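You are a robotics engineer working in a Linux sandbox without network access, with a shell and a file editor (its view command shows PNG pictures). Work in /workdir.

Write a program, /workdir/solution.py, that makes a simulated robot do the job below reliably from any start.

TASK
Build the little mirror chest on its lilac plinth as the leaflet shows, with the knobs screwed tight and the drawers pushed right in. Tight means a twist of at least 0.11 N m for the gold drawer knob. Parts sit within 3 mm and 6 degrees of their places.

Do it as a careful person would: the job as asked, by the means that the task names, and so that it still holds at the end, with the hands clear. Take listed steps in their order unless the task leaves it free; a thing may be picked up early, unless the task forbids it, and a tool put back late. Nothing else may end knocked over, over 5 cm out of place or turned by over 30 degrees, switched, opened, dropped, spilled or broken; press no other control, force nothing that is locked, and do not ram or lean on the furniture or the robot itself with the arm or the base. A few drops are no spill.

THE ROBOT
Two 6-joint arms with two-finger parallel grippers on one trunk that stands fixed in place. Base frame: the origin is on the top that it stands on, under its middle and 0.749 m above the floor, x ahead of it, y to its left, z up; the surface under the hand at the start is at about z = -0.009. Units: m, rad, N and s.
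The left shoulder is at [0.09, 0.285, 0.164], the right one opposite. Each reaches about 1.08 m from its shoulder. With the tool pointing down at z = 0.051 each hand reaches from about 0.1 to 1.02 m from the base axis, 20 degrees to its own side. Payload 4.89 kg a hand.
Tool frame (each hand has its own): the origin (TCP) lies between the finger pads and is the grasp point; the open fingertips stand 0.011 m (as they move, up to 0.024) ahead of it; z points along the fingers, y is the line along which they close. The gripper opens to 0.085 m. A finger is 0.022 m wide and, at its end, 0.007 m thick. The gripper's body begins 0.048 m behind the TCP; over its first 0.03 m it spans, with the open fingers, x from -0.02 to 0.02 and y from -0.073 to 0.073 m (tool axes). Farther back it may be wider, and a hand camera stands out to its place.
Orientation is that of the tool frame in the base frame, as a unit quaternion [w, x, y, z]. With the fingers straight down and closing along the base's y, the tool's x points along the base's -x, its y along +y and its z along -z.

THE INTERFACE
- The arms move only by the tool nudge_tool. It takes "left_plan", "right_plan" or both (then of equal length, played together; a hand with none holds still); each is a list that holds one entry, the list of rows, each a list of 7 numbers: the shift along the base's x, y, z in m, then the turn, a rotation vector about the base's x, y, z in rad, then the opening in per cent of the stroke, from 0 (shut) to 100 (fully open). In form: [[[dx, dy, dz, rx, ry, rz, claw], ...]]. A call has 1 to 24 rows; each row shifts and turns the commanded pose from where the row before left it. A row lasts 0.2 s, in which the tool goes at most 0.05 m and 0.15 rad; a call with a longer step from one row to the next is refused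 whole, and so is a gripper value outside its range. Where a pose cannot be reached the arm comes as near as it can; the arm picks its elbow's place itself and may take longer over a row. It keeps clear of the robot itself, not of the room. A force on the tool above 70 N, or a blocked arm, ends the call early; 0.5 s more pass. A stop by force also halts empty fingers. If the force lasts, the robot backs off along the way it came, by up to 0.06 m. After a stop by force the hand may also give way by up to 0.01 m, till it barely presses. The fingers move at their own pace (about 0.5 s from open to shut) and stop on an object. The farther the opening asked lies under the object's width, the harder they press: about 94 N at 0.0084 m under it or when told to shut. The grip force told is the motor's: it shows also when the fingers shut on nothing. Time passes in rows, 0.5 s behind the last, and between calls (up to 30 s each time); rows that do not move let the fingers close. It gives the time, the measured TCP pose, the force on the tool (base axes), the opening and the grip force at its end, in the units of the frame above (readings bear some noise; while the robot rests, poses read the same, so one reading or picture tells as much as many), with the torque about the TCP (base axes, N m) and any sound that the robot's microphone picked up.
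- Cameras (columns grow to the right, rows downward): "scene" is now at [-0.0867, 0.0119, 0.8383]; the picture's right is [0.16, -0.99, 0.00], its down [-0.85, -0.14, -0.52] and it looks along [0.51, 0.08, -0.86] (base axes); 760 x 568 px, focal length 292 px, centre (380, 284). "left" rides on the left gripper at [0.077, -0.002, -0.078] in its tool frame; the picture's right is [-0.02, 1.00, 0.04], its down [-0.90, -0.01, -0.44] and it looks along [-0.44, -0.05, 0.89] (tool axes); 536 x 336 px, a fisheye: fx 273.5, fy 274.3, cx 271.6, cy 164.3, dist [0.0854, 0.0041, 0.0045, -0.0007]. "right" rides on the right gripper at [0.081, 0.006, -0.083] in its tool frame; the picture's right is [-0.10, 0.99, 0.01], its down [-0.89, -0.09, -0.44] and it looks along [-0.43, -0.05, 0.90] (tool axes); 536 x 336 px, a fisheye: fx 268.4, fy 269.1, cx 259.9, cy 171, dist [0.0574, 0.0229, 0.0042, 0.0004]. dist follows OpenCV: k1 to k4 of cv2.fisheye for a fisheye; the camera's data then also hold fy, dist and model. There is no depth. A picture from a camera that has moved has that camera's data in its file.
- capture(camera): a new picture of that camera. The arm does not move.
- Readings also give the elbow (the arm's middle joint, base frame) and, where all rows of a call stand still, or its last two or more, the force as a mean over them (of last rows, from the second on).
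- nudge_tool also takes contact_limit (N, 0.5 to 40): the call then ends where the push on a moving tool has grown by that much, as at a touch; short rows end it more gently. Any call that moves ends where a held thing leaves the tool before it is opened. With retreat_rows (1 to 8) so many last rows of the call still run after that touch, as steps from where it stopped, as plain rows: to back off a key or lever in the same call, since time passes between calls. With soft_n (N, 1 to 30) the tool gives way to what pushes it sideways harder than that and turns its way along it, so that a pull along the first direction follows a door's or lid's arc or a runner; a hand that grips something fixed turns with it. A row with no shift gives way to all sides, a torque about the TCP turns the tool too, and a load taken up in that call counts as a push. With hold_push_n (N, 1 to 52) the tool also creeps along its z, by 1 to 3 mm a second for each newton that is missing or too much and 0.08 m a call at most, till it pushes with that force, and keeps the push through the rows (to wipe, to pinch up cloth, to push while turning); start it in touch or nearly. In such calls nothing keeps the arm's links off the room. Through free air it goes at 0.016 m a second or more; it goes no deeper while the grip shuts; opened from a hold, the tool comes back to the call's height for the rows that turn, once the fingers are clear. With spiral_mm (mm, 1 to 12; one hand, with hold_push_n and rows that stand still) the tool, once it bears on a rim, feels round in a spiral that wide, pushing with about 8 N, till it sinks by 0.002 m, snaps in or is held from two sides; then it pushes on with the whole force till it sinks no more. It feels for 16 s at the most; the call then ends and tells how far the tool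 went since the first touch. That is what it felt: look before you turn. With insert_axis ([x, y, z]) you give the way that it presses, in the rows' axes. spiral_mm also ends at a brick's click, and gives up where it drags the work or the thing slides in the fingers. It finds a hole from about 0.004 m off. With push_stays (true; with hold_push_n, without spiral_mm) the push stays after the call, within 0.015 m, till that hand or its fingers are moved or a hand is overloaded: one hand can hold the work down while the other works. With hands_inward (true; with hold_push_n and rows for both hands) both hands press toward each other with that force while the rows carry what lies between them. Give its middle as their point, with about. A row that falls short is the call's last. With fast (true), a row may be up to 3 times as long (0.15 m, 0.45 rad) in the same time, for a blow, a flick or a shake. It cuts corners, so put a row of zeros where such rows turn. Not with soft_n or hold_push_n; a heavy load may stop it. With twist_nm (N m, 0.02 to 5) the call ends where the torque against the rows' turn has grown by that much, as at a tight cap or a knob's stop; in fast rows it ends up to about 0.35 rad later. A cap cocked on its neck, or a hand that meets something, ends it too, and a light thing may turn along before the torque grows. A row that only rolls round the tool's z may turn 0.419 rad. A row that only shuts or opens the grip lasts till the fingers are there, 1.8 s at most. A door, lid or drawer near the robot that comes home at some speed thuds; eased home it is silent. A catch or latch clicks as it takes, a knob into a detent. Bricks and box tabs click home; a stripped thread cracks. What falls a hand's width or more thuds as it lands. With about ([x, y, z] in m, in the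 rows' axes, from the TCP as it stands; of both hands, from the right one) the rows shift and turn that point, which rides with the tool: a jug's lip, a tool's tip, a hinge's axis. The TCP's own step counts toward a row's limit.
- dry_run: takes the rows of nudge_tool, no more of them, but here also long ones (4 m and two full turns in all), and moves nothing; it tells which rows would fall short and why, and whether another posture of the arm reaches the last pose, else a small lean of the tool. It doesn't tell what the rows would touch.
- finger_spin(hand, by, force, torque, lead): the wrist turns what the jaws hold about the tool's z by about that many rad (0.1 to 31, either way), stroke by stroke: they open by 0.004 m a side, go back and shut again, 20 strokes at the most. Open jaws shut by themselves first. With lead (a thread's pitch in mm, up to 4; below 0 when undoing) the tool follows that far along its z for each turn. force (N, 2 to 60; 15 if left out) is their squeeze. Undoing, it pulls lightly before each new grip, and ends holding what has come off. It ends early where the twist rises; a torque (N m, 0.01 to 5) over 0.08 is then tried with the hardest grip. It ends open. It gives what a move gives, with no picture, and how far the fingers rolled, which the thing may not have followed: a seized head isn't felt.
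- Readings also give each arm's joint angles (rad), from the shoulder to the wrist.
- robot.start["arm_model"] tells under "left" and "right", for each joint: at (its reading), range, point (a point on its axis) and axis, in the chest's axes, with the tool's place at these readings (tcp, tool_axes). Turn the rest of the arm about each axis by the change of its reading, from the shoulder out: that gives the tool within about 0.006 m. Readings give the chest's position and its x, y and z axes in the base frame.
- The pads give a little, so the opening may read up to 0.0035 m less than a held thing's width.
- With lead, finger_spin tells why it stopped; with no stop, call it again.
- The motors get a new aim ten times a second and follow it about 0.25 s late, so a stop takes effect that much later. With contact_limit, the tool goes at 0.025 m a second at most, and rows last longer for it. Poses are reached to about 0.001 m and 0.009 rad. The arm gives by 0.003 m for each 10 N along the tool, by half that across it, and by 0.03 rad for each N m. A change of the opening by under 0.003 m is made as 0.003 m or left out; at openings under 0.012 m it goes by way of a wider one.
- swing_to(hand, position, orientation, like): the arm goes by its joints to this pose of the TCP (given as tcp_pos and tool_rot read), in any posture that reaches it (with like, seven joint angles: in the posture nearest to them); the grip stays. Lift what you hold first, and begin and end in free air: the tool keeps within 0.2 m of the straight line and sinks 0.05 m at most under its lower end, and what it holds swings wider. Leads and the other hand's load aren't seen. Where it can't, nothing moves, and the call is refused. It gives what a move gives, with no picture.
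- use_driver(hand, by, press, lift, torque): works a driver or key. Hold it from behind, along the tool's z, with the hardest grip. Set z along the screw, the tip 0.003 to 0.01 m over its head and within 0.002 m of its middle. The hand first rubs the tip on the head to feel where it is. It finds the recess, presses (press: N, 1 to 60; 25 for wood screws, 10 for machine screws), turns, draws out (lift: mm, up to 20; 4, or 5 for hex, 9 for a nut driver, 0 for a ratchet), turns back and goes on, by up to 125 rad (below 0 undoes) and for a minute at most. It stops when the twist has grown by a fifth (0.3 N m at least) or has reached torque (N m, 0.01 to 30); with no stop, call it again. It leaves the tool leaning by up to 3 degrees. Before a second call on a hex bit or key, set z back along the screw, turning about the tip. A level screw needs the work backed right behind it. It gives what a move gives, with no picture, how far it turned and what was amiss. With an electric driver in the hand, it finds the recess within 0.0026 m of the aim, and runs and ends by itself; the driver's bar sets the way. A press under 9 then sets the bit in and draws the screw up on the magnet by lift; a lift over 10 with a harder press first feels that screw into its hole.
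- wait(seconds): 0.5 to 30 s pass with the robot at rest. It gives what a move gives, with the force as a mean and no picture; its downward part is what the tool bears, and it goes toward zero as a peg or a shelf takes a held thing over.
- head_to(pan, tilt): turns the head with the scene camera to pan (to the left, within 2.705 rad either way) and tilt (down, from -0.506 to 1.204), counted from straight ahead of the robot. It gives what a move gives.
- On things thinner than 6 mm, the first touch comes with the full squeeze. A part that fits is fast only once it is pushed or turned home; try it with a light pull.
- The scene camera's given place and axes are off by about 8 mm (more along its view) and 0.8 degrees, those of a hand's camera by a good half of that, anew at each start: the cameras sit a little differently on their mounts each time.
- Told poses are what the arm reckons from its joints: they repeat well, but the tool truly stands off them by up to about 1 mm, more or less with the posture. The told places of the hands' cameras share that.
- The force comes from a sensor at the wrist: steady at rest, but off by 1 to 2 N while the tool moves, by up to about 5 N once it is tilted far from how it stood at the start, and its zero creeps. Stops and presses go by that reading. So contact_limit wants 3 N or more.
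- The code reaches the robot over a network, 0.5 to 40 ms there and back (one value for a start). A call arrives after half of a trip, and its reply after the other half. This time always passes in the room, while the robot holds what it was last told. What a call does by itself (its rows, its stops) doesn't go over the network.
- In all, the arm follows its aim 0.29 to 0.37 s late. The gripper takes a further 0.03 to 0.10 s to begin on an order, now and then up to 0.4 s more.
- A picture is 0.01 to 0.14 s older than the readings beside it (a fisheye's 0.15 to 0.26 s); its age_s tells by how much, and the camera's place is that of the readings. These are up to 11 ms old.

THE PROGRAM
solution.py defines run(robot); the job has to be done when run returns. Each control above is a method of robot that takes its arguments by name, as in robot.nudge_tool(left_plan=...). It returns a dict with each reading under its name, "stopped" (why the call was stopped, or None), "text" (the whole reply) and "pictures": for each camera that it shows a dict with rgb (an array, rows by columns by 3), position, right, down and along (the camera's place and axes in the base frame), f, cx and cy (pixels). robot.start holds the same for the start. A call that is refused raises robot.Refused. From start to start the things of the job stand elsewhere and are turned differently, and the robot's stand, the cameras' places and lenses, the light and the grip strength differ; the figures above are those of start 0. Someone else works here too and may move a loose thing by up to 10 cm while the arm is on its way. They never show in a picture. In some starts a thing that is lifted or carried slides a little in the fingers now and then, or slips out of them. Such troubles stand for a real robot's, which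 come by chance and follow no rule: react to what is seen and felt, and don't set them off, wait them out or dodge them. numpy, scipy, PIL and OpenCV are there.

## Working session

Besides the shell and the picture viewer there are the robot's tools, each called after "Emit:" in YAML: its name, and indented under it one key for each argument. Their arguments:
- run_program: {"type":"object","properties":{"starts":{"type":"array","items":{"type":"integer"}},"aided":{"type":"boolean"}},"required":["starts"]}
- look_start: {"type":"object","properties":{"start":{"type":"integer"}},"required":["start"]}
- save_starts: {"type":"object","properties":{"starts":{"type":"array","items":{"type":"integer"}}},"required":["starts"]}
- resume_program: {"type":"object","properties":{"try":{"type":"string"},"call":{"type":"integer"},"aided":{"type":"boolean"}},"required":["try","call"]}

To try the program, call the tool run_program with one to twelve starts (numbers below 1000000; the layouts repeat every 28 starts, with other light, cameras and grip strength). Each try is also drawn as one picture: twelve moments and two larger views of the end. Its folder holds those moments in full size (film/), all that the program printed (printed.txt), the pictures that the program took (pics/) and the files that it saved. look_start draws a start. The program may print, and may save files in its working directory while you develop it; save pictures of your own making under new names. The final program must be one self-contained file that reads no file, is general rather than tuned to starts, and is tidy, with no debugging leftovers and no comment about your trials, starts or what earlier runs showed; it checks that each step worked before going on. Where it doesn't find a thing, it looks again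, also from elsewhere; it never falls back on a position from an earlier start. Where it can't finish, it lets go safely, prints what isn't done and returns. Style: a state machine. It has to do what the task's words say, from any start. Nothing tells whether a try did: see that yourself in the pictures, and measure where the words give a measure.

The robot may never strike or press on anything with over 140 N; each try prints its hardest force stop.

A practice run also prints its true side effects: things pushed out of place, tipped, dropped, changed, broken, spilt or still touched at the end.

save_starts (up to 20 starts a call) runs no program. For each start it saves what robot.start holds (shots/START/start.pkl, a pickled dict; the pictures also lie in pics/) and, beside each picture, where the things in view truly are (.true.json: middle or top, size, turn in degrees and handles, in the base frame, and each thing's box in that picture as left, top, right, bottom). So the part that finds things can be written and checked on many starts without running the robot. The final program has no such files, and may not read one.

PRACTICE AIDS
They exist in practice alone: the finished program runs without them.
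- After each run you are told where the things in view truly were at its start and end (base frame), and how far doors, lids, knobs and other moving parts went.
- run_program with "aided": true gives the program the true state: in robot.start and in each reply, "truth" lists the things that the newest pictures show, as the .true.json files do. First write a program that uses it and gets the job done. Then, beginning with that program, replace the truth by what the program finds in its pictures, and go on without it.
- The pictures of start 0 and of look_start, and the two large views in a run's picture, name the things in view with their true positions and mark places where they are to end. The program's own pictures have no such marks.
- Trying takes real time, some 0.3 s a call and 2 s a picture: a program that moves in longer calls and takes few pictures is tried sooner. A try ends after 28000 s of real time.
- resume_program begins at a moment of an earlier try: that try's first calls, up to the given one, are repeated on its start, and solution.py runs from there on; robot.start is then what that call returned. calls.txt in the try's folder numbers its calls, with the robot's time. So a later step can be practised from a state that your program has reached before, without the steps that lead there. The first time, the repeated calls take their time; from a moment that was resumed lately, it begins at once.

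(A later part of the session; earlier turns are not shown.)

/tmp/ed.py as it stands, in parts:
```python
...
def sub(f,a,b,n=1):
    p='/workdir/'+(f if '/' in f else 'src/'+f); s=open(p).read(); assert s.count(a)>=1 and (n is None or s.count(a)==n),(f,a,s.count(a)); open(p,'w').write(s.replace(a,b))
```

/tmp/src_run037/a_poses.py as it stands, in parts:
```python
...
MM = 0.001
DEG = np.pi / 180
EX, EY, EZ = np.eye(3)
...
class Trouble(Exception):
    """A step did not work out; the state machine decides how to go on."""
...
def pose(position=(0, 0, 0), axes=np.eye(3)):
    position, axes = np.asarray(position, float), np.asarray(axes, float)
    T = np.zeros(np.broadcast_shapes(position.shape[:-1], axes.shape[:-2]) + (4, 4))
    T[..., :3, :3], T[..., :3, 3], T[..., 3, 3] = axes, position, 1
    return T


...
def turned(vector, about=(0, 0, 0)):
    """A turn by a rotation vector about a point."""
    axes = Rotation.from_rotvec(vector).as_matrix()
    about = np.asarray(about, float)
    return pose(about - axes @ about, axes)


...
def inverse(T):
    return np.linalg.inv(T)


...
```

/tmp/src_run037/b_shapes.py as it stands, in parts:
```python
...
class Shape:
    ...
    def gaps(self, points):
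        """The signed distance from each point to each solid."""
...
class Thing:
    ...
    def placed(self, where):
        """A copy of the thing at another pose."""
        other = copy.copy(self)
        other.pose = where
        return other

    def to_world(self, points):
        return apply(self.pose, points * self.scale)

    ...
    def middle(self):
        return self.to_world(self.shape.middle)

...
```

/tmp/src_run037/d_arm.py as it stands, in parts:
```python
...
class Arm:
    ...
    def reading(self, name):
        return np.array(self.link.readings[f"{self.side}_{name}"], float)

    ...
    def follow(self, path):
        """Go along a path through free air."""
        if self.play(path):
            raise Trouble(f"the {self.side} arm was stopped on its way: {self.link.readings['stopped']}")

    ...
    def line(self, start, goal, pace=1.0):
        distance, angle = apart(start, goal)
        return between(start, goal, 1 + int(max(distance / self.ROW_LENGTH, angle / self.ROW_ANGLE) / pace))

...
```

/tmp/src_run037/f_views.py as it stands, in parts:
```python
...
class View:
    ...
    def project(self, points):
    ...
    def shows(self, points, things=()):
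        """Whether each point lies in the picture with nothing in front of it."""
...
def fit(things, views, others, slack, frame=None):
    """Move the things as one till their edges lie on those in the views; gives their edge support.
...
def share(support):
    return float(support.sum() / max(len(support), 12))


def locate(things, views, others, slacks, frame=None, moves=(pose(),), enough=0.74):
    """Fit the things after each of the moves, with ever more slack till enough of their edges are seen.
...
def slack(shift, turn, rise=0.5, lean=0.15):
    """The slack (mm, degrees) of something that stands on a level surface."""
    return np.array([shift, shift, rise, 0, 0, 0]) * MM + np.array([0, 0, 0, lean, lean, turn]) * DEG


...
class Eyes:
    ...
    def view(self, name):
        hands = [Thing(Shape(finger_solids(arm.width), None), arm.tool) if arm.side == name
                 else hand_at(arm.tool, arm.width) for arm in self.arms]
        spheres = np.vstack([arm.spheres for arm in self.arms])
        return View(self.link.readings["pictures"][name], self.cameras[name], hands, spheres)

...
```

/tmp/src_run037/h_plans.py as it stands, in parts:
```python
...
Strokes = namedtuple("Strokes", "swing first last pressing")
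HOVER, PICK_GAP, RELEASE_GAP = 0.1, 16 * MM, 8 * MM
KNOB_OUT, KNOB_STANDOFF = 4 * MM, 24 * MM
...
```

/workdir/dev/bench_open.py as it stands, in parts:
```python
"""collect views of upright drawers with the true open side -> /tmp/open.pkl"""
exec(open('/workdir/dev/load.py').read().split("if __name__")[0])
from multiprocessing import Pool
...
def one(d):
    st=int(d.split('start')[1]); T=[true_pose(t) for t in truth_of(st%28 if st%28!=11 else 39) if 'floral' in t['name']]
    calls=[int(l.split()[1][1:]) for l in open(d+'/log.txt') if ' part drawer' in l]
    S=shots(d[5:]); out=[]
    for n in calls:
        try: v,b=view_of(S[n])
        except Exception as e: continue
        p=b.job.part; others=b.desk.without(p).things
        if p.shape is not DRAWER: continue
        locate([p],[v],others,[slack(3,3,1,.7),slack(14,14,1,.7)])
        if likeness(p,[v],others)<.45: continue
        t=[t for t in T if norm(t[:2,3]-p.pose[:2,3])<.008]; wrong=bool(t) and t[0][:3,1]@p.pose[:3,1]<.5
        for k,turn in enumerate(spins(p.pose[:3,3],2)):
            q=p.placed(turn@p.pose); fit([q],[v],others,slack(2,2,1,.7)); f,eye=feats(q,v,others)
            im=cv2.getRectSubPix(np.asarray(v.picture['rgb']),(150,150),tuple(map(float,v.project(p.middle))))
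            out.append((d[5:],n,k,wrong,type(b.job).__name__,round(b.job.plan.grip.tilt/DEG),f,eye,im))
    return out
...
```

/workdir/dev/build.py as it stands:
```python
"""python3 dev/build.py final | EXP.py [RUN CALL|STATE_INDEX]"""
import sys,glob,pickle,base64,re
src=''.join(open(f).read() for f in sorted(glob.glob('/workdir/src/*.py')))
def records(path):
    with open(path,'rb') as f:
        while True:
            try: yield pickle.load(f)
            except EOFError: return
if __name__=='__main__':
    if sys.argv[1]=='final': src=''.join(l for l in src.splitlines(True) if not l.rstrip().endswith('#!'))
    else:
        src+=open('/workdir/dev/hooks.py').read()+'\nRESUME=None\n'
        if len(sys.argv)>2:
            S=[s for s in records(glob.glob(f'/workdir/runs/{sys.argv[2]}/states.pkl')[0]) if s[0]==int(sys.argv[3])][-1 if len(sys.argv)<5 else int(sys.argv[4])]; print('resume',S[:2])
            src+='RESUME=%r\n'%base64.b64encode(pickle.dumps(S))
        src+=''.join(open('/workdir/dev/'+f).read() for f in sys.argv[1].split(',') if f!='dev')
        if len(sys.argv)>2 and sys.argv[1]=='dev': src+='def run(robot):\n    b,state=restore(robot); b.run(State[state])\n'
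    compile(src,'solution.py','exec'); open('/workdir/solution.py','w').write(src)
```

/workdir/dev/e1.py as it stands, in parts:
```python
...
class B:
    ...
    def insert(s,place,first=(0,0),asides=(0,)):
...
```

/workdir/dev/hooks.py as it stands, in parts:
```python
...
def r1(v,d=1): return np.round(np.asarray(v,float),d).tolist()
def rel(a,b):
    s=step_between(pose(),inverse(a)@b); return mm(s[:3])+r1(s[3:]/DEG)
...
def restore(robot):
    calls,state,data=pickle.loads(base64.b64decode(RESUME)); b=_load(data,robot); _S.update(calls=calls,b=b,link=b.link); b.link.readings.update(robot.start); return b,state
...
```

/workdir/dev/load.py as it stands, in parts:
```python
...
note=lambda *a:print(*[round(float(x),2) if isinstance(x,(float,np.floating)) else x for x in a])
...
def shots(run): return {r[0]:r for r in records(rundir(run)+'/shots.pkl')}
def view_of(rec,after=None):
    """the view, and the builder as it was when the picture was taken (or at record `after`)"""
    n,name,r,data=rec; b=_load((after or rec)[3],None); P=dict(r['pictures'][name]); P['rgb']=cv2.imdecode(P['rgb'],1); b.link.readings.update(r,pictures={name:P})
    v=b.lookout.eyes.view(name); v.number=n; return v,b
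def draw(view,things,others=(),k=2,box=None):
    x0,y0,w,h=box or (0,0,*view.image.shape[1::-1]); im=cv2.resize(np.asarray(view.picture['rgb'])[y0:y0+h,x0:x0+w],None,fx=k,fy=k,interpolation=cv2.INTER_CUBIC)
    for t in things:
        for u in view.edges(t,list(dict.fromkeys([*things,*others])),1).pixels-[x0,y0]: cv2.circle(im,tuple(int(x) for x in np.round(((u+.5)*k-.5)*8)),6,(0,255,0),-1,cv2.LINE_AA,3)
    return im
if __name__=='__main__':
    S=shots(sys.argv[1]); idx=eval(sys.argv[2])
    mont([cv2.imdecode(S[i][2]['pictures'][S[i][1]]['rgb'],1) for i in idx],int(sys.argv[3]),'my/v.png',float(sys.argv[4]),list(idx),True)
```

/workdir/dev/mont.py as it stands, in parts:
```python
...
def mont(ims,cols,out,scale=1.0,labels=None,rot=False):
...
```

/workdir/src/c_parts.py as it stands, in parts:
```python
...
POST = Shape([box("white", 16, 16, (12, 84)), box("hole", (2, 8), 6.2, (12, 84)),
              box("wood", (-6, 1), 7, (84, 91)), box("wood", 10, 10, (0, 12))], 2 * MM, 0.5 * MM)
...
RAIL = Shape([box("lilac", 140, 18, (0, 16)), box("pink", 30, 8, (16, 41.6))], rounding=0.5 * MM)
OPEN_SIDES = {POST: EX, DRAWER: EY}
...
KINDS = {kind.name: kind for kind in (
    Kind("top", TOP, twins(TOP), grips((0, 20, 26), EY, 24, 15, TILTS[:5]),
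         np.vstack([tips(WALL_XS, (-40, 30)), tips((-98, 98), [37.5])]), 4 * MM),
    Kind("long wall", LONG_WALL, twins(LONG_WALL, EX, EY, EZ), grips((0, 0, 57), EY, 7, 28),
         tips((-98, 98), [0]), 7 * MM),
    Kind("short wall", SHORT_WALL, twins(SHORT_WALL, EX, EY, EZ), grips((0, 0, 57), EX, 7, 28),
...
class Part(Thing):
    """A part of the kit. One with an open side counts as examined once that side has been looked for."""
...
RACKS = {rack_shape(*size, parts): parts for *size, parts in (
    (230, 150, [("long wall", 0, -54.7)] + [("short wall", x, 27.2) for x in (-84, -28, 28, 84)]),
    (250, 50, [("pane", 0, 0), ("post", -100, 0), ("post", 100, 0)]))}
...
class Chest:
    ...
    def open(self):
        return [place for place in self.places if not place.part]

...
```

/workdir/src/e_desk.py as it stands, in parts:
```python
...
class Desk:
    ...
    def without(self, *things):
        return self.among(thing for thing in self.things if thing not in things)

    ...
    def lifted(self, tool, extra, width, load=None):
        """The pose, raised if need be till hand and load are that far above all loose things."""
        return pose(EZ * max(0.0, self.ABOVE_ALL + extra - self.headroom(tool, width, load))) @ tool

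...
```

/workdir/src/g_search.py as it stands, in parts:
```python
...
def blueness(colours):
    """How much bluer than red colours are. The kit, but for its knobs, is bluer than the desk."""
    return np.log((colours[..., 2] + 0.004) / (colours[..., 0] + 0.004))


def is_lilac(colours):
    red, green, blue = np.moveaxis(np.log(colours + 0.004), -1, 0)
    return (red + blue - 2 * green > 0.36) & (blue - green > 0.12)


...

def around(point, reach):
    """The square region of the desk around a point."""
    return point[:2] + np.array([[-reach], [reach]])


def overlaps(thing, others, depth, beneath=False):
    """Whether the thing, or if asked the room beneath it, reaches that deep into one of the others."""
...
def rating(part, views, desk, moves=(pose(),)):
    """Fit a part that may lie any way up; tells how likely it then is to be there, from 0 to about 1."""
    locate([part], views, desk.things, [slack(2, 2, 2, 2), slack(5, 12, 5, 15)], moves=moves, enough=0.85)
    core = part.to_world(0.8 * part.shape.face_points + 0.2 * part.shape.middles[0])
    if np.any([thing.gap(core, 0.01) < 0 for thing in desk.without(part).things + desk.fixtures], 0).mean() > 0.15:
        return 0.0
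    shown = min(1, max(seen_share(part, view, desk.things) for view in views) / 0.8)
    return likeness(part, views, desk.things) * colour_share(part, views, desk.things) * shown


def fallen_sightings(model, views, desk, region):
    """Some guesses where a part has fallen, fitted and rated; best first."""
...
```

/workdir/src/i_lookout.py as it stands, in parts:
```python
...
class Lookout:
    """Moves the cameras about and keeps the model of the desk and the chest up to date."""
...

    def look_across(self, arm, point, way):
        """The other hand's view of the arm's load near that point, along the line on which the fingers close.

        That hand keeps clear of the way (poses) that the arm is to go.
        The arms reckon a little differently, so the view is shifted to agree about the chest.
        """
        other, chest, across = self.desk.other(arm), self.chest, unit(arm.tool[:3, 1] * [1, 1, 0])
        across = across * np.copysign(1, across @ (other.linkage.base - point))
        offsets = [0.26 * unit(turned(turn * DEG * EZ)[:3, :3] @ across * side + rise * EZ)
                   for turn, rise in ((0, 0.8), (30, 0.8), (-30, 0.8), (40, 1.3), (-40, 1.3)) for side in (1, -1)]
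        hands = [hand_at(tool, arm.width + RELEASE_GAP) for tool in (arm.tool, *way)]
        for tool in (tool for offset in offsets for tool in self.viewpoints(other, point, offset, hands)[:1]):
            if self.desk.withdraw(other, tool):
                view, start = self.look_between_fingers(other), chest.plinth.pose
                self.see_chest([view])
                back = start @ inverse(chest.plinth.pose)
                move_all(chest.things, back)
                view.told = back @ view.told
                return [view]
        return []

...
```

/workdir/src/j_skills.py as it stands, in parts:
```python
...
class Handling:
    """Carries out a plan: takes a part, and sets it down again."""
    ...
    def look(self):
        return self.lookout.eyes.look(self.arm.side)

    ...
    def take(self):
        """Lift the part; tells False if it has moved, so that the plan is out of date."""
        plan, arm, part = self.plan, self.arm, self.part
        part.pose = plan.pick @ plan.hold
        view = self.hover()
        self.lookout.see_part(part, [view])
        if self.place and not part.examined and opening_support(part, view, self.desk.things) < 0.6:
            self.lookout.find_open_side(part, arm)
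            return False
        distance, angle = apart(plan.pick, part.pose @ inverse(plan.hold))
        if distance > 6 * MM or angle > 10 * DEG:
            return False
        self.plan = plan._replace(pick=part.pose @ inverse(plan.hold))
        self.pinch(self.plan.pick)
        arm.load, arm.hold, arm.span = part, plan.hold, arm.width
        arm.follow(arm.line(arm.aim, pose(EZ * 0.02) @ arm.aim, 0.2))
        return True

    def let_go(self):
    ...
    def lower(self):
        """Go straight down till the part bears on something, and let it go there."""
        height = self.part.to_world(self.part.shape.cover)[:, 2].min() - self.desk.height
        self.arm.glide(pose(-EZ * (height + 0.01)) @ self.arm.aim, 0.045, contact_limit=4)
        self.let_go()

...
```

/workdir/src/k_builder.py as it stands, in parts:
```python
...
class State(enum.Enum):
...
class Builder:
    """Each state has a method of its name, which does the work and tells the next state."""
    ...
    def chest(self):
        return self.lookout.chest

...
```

```bash
cd /workdir && python3 - <<'E'
import sys; sys.path.insert(0,'dev')
from ed import sub
sub('j_skills.py','''        arm.follow(arm.line(arm.aim, pose(EZ * 0.02) @ arm.aim, 0.2))
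        return True
''','''        self.lift()
        return True

    def lift(self):
        """Raise the part a little. A post that stands askew may bind in its rack, so it is first turned toward square."""
        arm, part = self.arm, self.part
        racks = [thing for thing in self.desk.things if thing.shape in RACKS and overlaps(part, [thing], 4 * MM)]
        start = arm.aim
        if racks and part.shape is POST:
            x, y = (inverse(racks[0].pose) @ part.pose)[:2, 0]
            start = turned(-EZ * np.clip(np.angle((x + 1j * y) ** 4) / 4, -4 * DEG, 4 * DEG), part.middle) @ start
        arm.follow([start, *arm.line(start, pose(EZ * LIFT) @ start, 0.2)])
        if racks and self.lookout.came_along(racks[0], part, self.look()):
            self.lower()
            raise Trouble(f"the rack came up with the {part.kind.name}")
''')
sub('h_plans.py','HOVER, PICK_GAP, RELEASE_GAP = 0.1, 16','HOVER, LIFT, PICK_GAP, RELEASE_GAP = 0.1, 0.02, 16')
sub('i_lookout.py','''    def look_across(''','''    def came_along(self, rack, part, view):
        """Whether a rack hangs on the part that has just been lifted from it."""
        others, foot = self.desk.without(rack).things, pose((*part.middle[:2], rack.middle[2] + LIFT))
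        stayed = share(fit([rack.placed(rack.pose)], [view], others, slack(3, 3), foot))
        raised = share(fit([rack.placed(pose(0.8 * LIFT * EZ) @ rack.pose)], [view], others, slack(2, 5, 5, 7), foot))
        note("  rack?", part.kind.name, stayed, raised)  #!
        return raised > max(0.45, stayed + 0.2)

    def look_across(''')
sub('g_search.py','''def around(''','''def heart_support(rail, view, others):
    """At how many points of a rail's heart the view shows a pink, which is less blue than the bar's lilac."""
    points, heart = rail.to_world(rail.shape.face_points), rail.shape.face_colours == "pink"
    colours, shown = view.colours(points), view.shows(points, [rail, *others])
    if not (shown & ~heart).any():
        return 0
    pink = is_lilac(colours) & (blueness(colours) < np.median(blueness(colours[shown & ~heart])) - 0.2)
    return (pink & shown & heart).sum()


def around(''')
sub('g_search.py','''    """Fit a part that may lie any way up; tells how likely it then is to be there, from 0 to about 1."""
''','''    """Fit a part that may lie any way up; tells how likely it then is to be there, from 0 to about 1."""
    if part.shape is RAIL and len(moves) > 1:
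        hearts = [sum(heart_support(part.placed(move @ part.pose), view, desk.things) for view in views) for move in moves]
        note("  hearts", np.array(hearts))  #!
        moves = [moves[np.argmax(hearts)]]
''')
E
cat > /tmp/t5.py <<'E'
exec(open('/workdir/dev/load.py').read().split("if __name__")[0])
ims=[];lab=[]
for d in sorted(glob.glob('runs/03[0147]_*')):
    L=[l for l in open(d+'/log.txt') if 'confirm rail' in l]
    if L: S=shots(d[5:])
    for l in L:
        n=int(l.split()[1][1:]); ns=sorted(k for k in S if k<=n)[-5:]; V=[view_of(S[k])[0] for k in ns]; b=view_of(S[ns[-1]])[1]; b.desk.things=[t for t in b.desk.things if t.shape is not RAIL]
        p=np.array(eval(l[l.index('['):l.index(']')+1]))*MM
        F=fallen_sightings(Part(KINDS['rail'],pose(),b.chest.scale),V,b.desk,around(p,.13))
        if not F: print(d,n,'none'); continue
        part=F[0][1]; print(d[5:],n,end=' '); s=rating(part,V,b.desk,part.look_alikes); print('     ',round(s,2),r1(part.pose[2,:3],1))
        v=V[1]; ims.append(cv2.getRectSubPix(draw(v,[part],(),1),(240,200),tuple(map(float,v.project(part.middle))))); lab.append(f'{d[14:]}:{n} {part.pose[2,2]:.0f}')
mont(ims,6,'my/v.png',.9,lab,True)
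E
timeout 560 python3 /tmp/t5.py
```

```text
034_start43 103   hearts [  0 277  48  37]
      0.79 [-0.0, -0.0, 1.0]
037_start34 105   hearts [  0 281  41  36]
      0.78 [0.0, 0.0, 1.0]
037_start34 139   hearts [51  8  8  7]
      0.56 [1.0, -0.0, -0.0]
037_start34 176   hearts [164   2  24  25]
      0.73 [0.0, 0.0, 1.0]
037_start44 104   hearts [  4 246  29  22]
      0.92 [0.0, -0.0, 1.0]
037_start56 1283   hearts [  6 256  17  17]
      0.87 [0.0, -0.0, 1.0]
```

View /workdir/my/v.png

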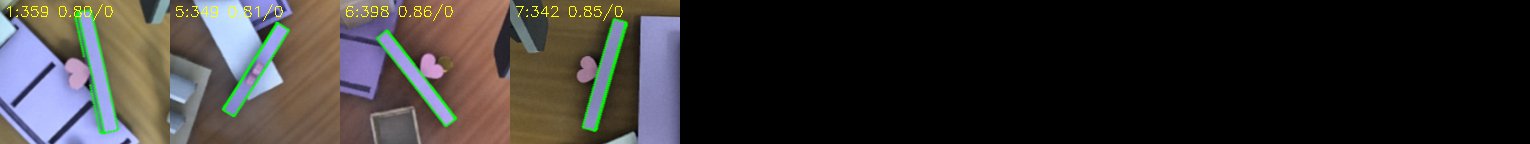

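```bash
cd /workdir && timeout 500 python3 dev/bench3.py ra 2>&1 | tail -6 | cut -c1-200
```

```text
  hearts [265  17  20  40]
  hearts [217  22  33  25]
  hearts [  0 279  20  23]
  hearts [ 32 216  18  41]
1:359 ra 0.80/0.00 e0 5s; 5:349 ra 0.81/0.00 e1 5s; 6:398 ra 0.86/0.00 e1 5s; 7:342 ra 0.85/0.00 e1 5s
```

```bash
cd /workdir && cat dev/e7.py; grep -n -A12 "^def restore" dev/hooks.py; cat > dev/e8.py <<'E'
def run(robot):
    """replay the jam without squaring once, then go on; stop before a delivery"""
    b,state=restore(robot); b.desk.leeway=0.0
    for t in b.desk.things:
        if isinstance(t,Part) and t.shape not in OPEN_SIDES: t.examined=True
    real=Handling.lift
    def plain(self):
        Handling.lift=real
        arm,part=self.arm,self.part
        racks=[thing for thing in self.desk.things if thing.shape in RACKS and overlaps(part,[thing],4*MM)]
        note('skew',rel(racks[0].pose,part.pose),r1(arm.reading('moment'),2))
        arm.follow(arm.line(arm.aim,pose(EZ*LIFT)@arm.aim,.2))
        if self.lookout.came_along(racks[0],part,self.look()):
            self.lower(); raise Trouble('the rack came up')
    Handling.lift=plain
    Builder.deliver=lambda self:None
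    b.run(State[state])
E
python3 dev/build.py e8.py 037_start74 1215
```

```text
def run(robot):
    b,state=restore(robot)
    Builder.fetch=lambda b: None
    b.run(State[state])
51:def restore(robot):
52-    calls,state,data=pickle.loads(base64.b64decode(RESUME)); b=_load(data,robot); _S.update(calls=calls,b=b,link=b.link); b.link.readings.update(robot.start); return b,state
53-TRUE={'short':'short wall','long':'long wall','chest top':'top','floral':'drawer','post':'post','pane':'pane','rail':'rail','knob':'knob'}
54-def true_pose(t): return pose([*t['centre'][:2],t['foot_top_z'][0]])@turned(EZ*t['yaw']*DEG)
55-def why(d,arm,T,width,**k):
56-    q,m=arm.linkage.solve(T[None]); c=d.clearance(arm,T,width,**k)[0]
57-    if m[0]<=0: return 'reach %s'%r1(q[0],2)
58-    gaps,things,beside=Desk.last; names=['desk','desk-wrist']+[n+x for n in [['pole','plateL','plateR','corner','leaflet'][d.fixtures.index(t)] if t in d.fixtures else 'hand2' if t is beside else getattr(getattr(t,'kind',0),'name','rack/plinth') for t in things] for x in('','-arm')]+['hand-self','hand-other','arm-other','wrist-self','hand-wrist']
59-    i=int(np.argmin([g.min() for g in gaps])); return '%s[%d] %.0f'%(names[i],gaps[i].argmin(),c*1000) if c<.03 else 'ok'
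60-def no_way(d,arm,goal):
61-    w=max(arm.width,arm.opening); load=arm.load and arm.load.placed(arm.hold); o=d.other(arm)
62-    for n,T in(('from',arm.aim),('to',goal)):
63-        note('no way',arm.side,n,mm(T[:3,3],0),r1(T[:3,2]),[why(d,arm,d.lifted(T,h,w,load),w,load=load) for h in(-1,.012,.06,.135)],'| beside',why(d,arm,T,w,load=load,beside=o.hand),len(d.refuges(arm,T)))
resume (1215, 'FETCH')
```

Emit:
resume_program:
  try: "037_start74"
  call: 1215

```text
start 74: the program ran to its end; ended at 2222 s after 12 calls; force stops 0; side effects: box post0 is still touched; picture: runs/038_start74/film.png
truly, at the start (base frame, m): lilac chest plinth middle [0.231, -0.02, 0.008], turned 68.0 degrees; short chest wall middle [0.208, 0.387, 0.035], turned 99.0 degrees; short chest wall middle [0.218, 0.33, 0.035], turned 99.0 degrees; short chest wall middle [0.227, 0.273, 0.035], turned 99.0 degrees; short chest wall middle [0.236, 0.216, 0.035], turned 99.0 degrees; long chest wall middle [0.306, 0.315, 0.035], turned 99.0 degrees; lilac chest top middle [0.496, 0.276, 0.013], turned -91.0 degrees; floral chest drawer middle [0.293, -0.186, 0.041], turned -159.0 degrees; floral chest drawer middle [0.329, -0.306, 0.041], turned 59.0 degrees; floral chest drawer middle [0.213, -0.381, 0.041], turned 43.0 degrees; grooved mirror post middle [0.418, -0.149, 0.052], turned -158.0 degrees; grooved mirror post middle [0.469, -0.349, 0.052], turned 19.0 degrees; acrylic mirror pane middle [0.443, -0.249, 0.042], turned 104.0 degrees; lilac heart rail middle [0.408, 0.066, 0.022], turned 20.0 degrees; gold drawer knob middle [0.109, -0.059, 0.009], turned -76.0 degrees; gold drawer knob middle [0.156, -0.238, 0.009], turned -65.0 degrees
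truly, at the end (base frame, m): lilac chest plinth middle [0.227, -0.009, 0.008], turned 115.0 degrees; short chest wall middle [0.273, -0.095, 0.039], turned 115.0 degrees; long chest wall middle [0.191, -0.025, 0.039], turned 115.0 degrees; lilac chest top middle [0.226, -0.009, 0.078], turned 115.0 degrees; grooved mirror post middle [0.418, -0.148, 0.071], turned -156.0 degrees; grooved mirror post middle [0.469, -0.349, 0.052], turned 19.0 degrees; acrylic mirror pane middle [0.444, -0.249, 0.042], turned 104.0 degrees; lilac heart rail middle [0.499, 0.195, 0.022], turned 0.0 degrees; gold drawer knob middle [0.299, -0.046, 0.039], turned -65.0 degrees; gold drawer knob middle [0.271, 0.012, 0.039], turned 115.0 degrees; gold drawer knob middle [0.243, 0.07, 0.039], turned 115.0 degrees; slotted parts rack middle [0.444, -0.249, 0.007], turned -76.0 degrees; leaflet middle [0.596, -0.076, 0.124], turned -90.0 degrees
```

```bash
cd /workdir && cat runs/038_start74/log.txt | cut -c1-120; sed -i "s/^        arm.follow(arm.line(arm.aim,pose(EZ\*LIFT)@arm.aim,.2))/        a=turned(EZ*3*DEG,part.middle)@arm.aim; arm.follow([a,*arm.line(a,pose(EZ*LIFT)@turned(EZ*4*DEG,part.middle)@a,.2)])/" dev/e8.py; python3 dev/build.py e8.py 037_start74 1215
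```

```text
 2204 #1215 == FETCH
 2213 #1220   part post 0.76 250 0.76 [-0.2, 0.2, 0.0, -0.2, 0.1, -2.6]
 2220 #1224   grip 16.4 16.5 [0.2, -0.2, -0.9]
 2220 #1224 skew [-103.5, -1.0, 5.2, -0.1, 0.1, -79.5] [-0.06, 0.04, -0.01]
 2222 #1227   rack? post 0.89 0.7
 2222 #1227 == DELIVER
resume (1215, 'FETCH')
```

Emit:
resume_program:
  try: "037_start74"
  call: 1215

```text
start 74: the program ran to its end; ended at 2254 s after 28 calls; force stops 0; side effects: box post0 is still touched; picture: runs/039_start74/film.png
truly, at the start (base frame, m): lilac chest plinth middle [0.231, -0.02, 0.008], turned 68.0 degrees; short chest wall middle [0.208, 0.387, 0.035], turned 99.0 degrees; short chest wall middle [0.218, 0.33, 0.035], turned 99.0 degrees; short chest wall middle [0.227, 0.273, 0.035], turned 99.0 degrees; short chest wall middle [0.236, 0.216, 0.035], turned 99.0 degrees; long chest wall middle [0.306, 0.315, 0.035], turned 99.0 degrees; lilac chest top middle [0.496, 0.276, 0.013], turned -91.0 degrees; floral chest drawer middle [0.293, -0.186, 0.041], turned -159.0 degrees; floral chest drawer middle [0.329, -0.306, 0.041], turned 59.0 degrees; floral chest drawer middle [0.213, -0.381, 0.041], turned 43.0 degrees; grooved mirror post middle [0.418, -0.149, 0.052], turned -158.0 degrees; grooved mirror post middle [0.469, -0.349, 0.052], turned 19.0 degrees; acrylic mirror pane middle [0.443, -0.249, 0.042], turned 104.0 degrees; lilac heart rail middle [0.408, 0.066, 0.022], turned 20.0 degrees; gold drawer knob middle [0.109, -0.059, 0.009], turned -76.0 degrees; gold drawer knob middle [0.156, -0.238, 0.009], turned -65.0 degrees
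truly, at the end (base frame, m): lilac chest plinth middle [0.227, -0.009, 0.008], turned 115.0 degrees; short chest wall middle [0.273, -0.095, 0.039], turned 115.0 degrees; long chest wall middle [0.191, -0.025, 0.039], turned 115.0 degrees; lilac chest top middle [0.226, -0.009, 0.078], turned 115.0 degrees; grooved mirror post middle [0.417, -0.149, 0.072], turned -151.0 degrees; grooved mirror post middle [0.497, -0.338, 0.052], turned 26.0 degrees; acrylic mirror pane middle [0.462, -0.24, 0.041], turned 113.0 degrees; lilac heart rail middle [0.499, 0.195, 0.022], turned 0.0 degrees; gold drawer knob middle [0.299, -0.046, 0.039], turned -65.0 degrees; gold drawer knob middle [0.271, 0.012, 0.039], turned 115.0 degrees; gold drawer knob middle [0.243, 0.07, 0.039], turned 115.0 degrees; slotted parts rack middle [0.457, -0.243, 0.007], turned -67.0 degrees; leaflet middle [0.596, -0.076, 0.124], turned -90.0 degrees
FETCH: the rack came up
```

```bash
cd /workdir && cat runs/039_start74/log.txt | cut -c1-120
```

```text
 2204 #1215 == FETCH
 2213 #1220   part post 0.8 250 0.8 [-0.3, 0.1, -0.0, -0.1, 0.1, -3.9]
 2223 #1227   grip 16.4 16.5 [0.8, 0.3, -0.9]
 2223 #1227 skew [-103.6, -0.9, 5.2, -0.0, 0.1, -80.8] [-0.08, 0.09, -0.02]
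 2225 #1230   rack? post 0.16 0.54
 2228 #1231    said: stopped in row 8 (left hand): TOUCH
 2230 #1233 TROUBLE the rack came up
 2230 #1233 == RECOVER
 2230 #1233 == CHOOSE
 2230 #1233 plan Handling post right 3.59 tilt 0.0
 2230 #1233 == FETCH
 2245 #1237   part post 0.65 142 0.65 [0.8, 1.0, -0.1, -0.1, 0.1, -0.5]
 2253 #1242   grip 16.8 16.5 [0.1, 0.4, -0.1]
 2254 #1243 == DELIVER
```

```bash
cd /workdir && python3 - <<'E'
import sys; sys.path.insert(0,'dev')
from ed import sub
sub('j_skills.py','-4 * DEG, 4 * DEG), part.middle)','-6 * DEG, 6 * DEG), part.middle)')
sub('j_skills.py','''            self.lower()
            raise Trouble(f"the rack came''','''            self.lower()
            part.pose = self.plan.pick @ self.plan.hold
            self.lookout.gaps.append(racks[0].middle)
            raise Trouble(f"the rack came''')
sub('i_lookout.py','''        stayed = share(fit([rack.placed(rack.pose)], [view], others, slack(3, 3), foot))
        raised = share(fit([rack.placed(pose(0.8 * LIFT * EZ) @ rack.pose)], [view], others, slack(2, 5, 5, 7), foot))
''','''        stayed = locate([rack.placed(rack.pose)], [view], others, [slack(3, 3)], foot)
        raised = locate([rack.placed(pose(0.8 * LIFT * EZ) @ rack.pose)], [view], others,
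                        [slack(2, 4, 4, 6), slack(3, 12, 5, 9)], foot)
''')
sub('i_lookout.py','stayed + 0.2)','stayed + 0.17)')
sub('dev/e8.py',"self.lower(); raise","self.lower(); part.pose=self.plan.pick@self.plan.hold; self.lookout.gaps.append(racks[0].middle); raise")
sub('dev/e8.py',"turned(EZ*3*DEG,part.middle)","turned(EZ*1*DEG,part.middle)")
sub('dev/e8.py',"turned(EZ*4*DEG,part.middle)","turned(EZ*2*DEG,part.middle)")
E
python3 dev/build.py e8.py 037_start74 1215
```

```text
resume (1215, 'FETCH')
```

Emit:
resume_program:
  try: "037_start74"
  call: 1215

```text
start 74: the program ran to its end; ended at 2298 s after 60 calls; force stops 0; side effects: box post0 is still touched; picture: runs/040_start74/film.png
truly, at the start (base frame, m): lilac chest plinth middle [0.231, -0.02, 0.008], turned 68.0 degrees; short chest wall middle [0.208, 0.387, 0.035], turned 99.0 degrees; short chest wall middle [0.218, 0.33, 0.035], turned 99.0 degrees; short chest wall middle [0.227, 0.273, 0.035], turned 99.0 degrees; short chest wall middle [0.236, 0.216, 0.035], turned 99.0 degrees; long chest wall middle [0.306, 0.315, 0.035], turned 99.0 degrees; lilac chest top middle [0.496, 0.276, 0.013], turned -91.0 degrees; floral chest drawer middle [0.293, -0.186, 0.041], turned -159.0 degrees; floral chest drawer middle [0.329, -0.306, 0.041], turned 59.0 degrees; floral chest drawer middle [0.213, -0.381, 0.041], turned 43.0 degrees; grooved mirror post middle [0.418, -0.149, 0.052], turned -158.0 degrees; grooved mirror post middle [0.469, -0.349, 0.052], turned 19.0 degrees; acrylic mirror pane middle [0.443, -0.249, 0.042], turned 104.0 degrees; lilac heart rail middle [0.408, 0.066, 0.022], turned 20.0 degrees; gold drawer knob middle [0.109, -0.059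, 0.009], turned -76.0 degrees; gold drawer knob middle [0.156, -0.238, 0.009], turned -65.0 degrees
truly, at the end (base frame, m): lilac chest plinth middle [0.227, -0.009, 0.008], turned 115.0 degrees; short chest wall middle [0.273, -0.095, 0.039], turned 115.0 degrees; long chest wall middle [0.191, -0.025, 0.039], turned 115.0 degrees; lilac chest top middle [0.226, -0.009, 0.078], turned 115.0 degrees; grooved mirror post middle [0.417, -0.148, 0.072], turned -161.0 degrees; grooved mirror post middle [0.487, -0.343, 0.052], turned 23.0 degrees; acrylic mirror pane middle [0.453, -0.246, 0.042], turned 110.0 degrees; lilac heart rail middle [0.499, 0.195, 0.022], turned 0.0 degrees; gold drawer knob middle [0.299, -0.046, 0.039], turned -65.0 degrees; gold drawer knob middle [0.271, 0.012, 0.039], turned 115.0 degrees; gold drawer knob middle [0.243, 0.07, 0.039], turned 115.0 degrees; slotted parts rack middle [0.452, -0.246, 0.007], turned -70.0 degrees; leaflet middle [0.596, -0.076, 0.124], turned -90.0 degrees
FETCH: the rack came up
```

```bash
cd /workdir && cat runs/040_start74/log.txt | cut -c1-120
```

```text
 2204 #1215 == FETCH
 2213 #1220   part post 0.75 250 0.75 [-0.0, 0.4, -0.0, -0.1, 0.1, -2.6]
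 2223 #1227   grip 16.8 16.5 [0.8, 0.4, -0.9]
 2223 #1227 skew [-103.2, -1.1, 5.2, -0.0, 0.1, -79.5] [-0.02, 0.14, -0.03]
 2225 #1230   rack? post 0.44 0.79
 2228 #1231    said: stopped in row 9 (left hand): TOUCH
 2231 #1233 TROUBLE the rack came up
 2231 #1233 == RECOVER
 2231 #1233 == CHOOSE
 2231 #1233 == SEARCH
 2255 #1250   chest 0.77 [0.7, -1.5, 0.1, 0.0, 0.0, 0.2]
 2255 #1250  doubt rack 0.29
 2255 #1250 forget rack [443.0, -249.0, 6.0]
 2255 #1250  doubt pane 0.41
 2255 #1250  doubt post 0.73
 2255 #1250  doubt post 0.35
 2255 #1250 forget post [468.0, -349.0, 51.0]
 2255 #1250  doubt knob 0.55
 2255 #1250 racks [(0.6, [452.0, -245.0]), (0.21, [478.0, -598.0]), (0.2, [422.0, -597.0])]
 2255 #1250  in rack post 0.77
 2278 #1265 confirm post [487.0, -342.0, 51.0] 0.73 0.73 [487.0, -342.0, 51.0] [0.01, -0.0, 1.0]
 2278 #1265 == CHOOSE
 2278 #1265 plan Seating post right 3.27 tilt 0.0
 2278 #1265 == FETCH
 2288 #1268   part post 0.85 205 0.85 [-0.9, -1.0, 0.0, 0.4, 0.0, 1.1]
 2295 #1272   grip 16.4 16.5 [0.0, 0.2, -0.2]
 2298 #1275   rack? post 0.88 0.78
 2298 #1275 == DELIVER
```

```bash
cd /workdir && python3 - <<'E'
import sys; sys.path.insert(0,'dev')
from ed import sub
s=open('src/i_lookout.py').read()
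a=s[s.index('    def came_along'):s.index('    def look_across')]
sub('i_lookout.py',a,'''    def came_along(self, rack, part, before, after):
        """Whether a rack hangs on a part, judging by views from before and after that was lifted."""
        others, foot = self.desk.without(rack).things, pose((*part.middle[:2], rack.middle[2] + LIFT))
        stayed = rack.placed(rack.pose)
        locate([stayed], [before], others, [slack(2, 1), slack(10, 6)], foot)
        raised = rack.placed(pose(0.8 * LIFT * EZ) @ stayed.pose)
        against = locate([stayed], [after], others, [slack(1.5, 1), slack(3, 3)], foot)
        in_favour = locate([raised], [after], others, [slack(2, 4, 4, 6), slack(3, 12, 5, 9)], foot)
        note("  rack?", part.kind.name, against, in_favour)  #!
        return in_favour > max(0.45, against + 0.17)

''')
sub('j_skills.py','        self.lift()\n','        self.lift(view)\n')
sub('j_skills.py','def lift(self):','def lift(self, view):')
sub('j_skills.py','part, self.look()):','part, view, self.look()):')
E
(bash dev/fakes.sh $(seq 0 10) 39 $(seq 12 27) > /tmp/fakes.txt 2>&1 &) ; sleep 575
```

```text
(no output)
```

```bash
cd /workdir && for i in $(seq 57); do pgrep -f fake.py >/dev/null || break; sleep 10; done; wc -l /tmp/fakes.txt
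```

```text
28 /tmp/fakes.txt
```

```bash
cd /workdir && for i in $(seq 57); do pgrep -f dev/fake.py >/dev/null || break; sleep 10; done; grep -c "| 1 The chest is built.;$" /tmp/fakes.txt; grep -v "| 1 The chest is built.;$" /tmp/fakes.txt | cut -c1-200
```

```text
28
```

```bash
cd /workdir && python3 dev/build.py dev && rm -rf /tmp/src_run041 && cp -r src /tmp/src_run041
```

```text
(no output)
```

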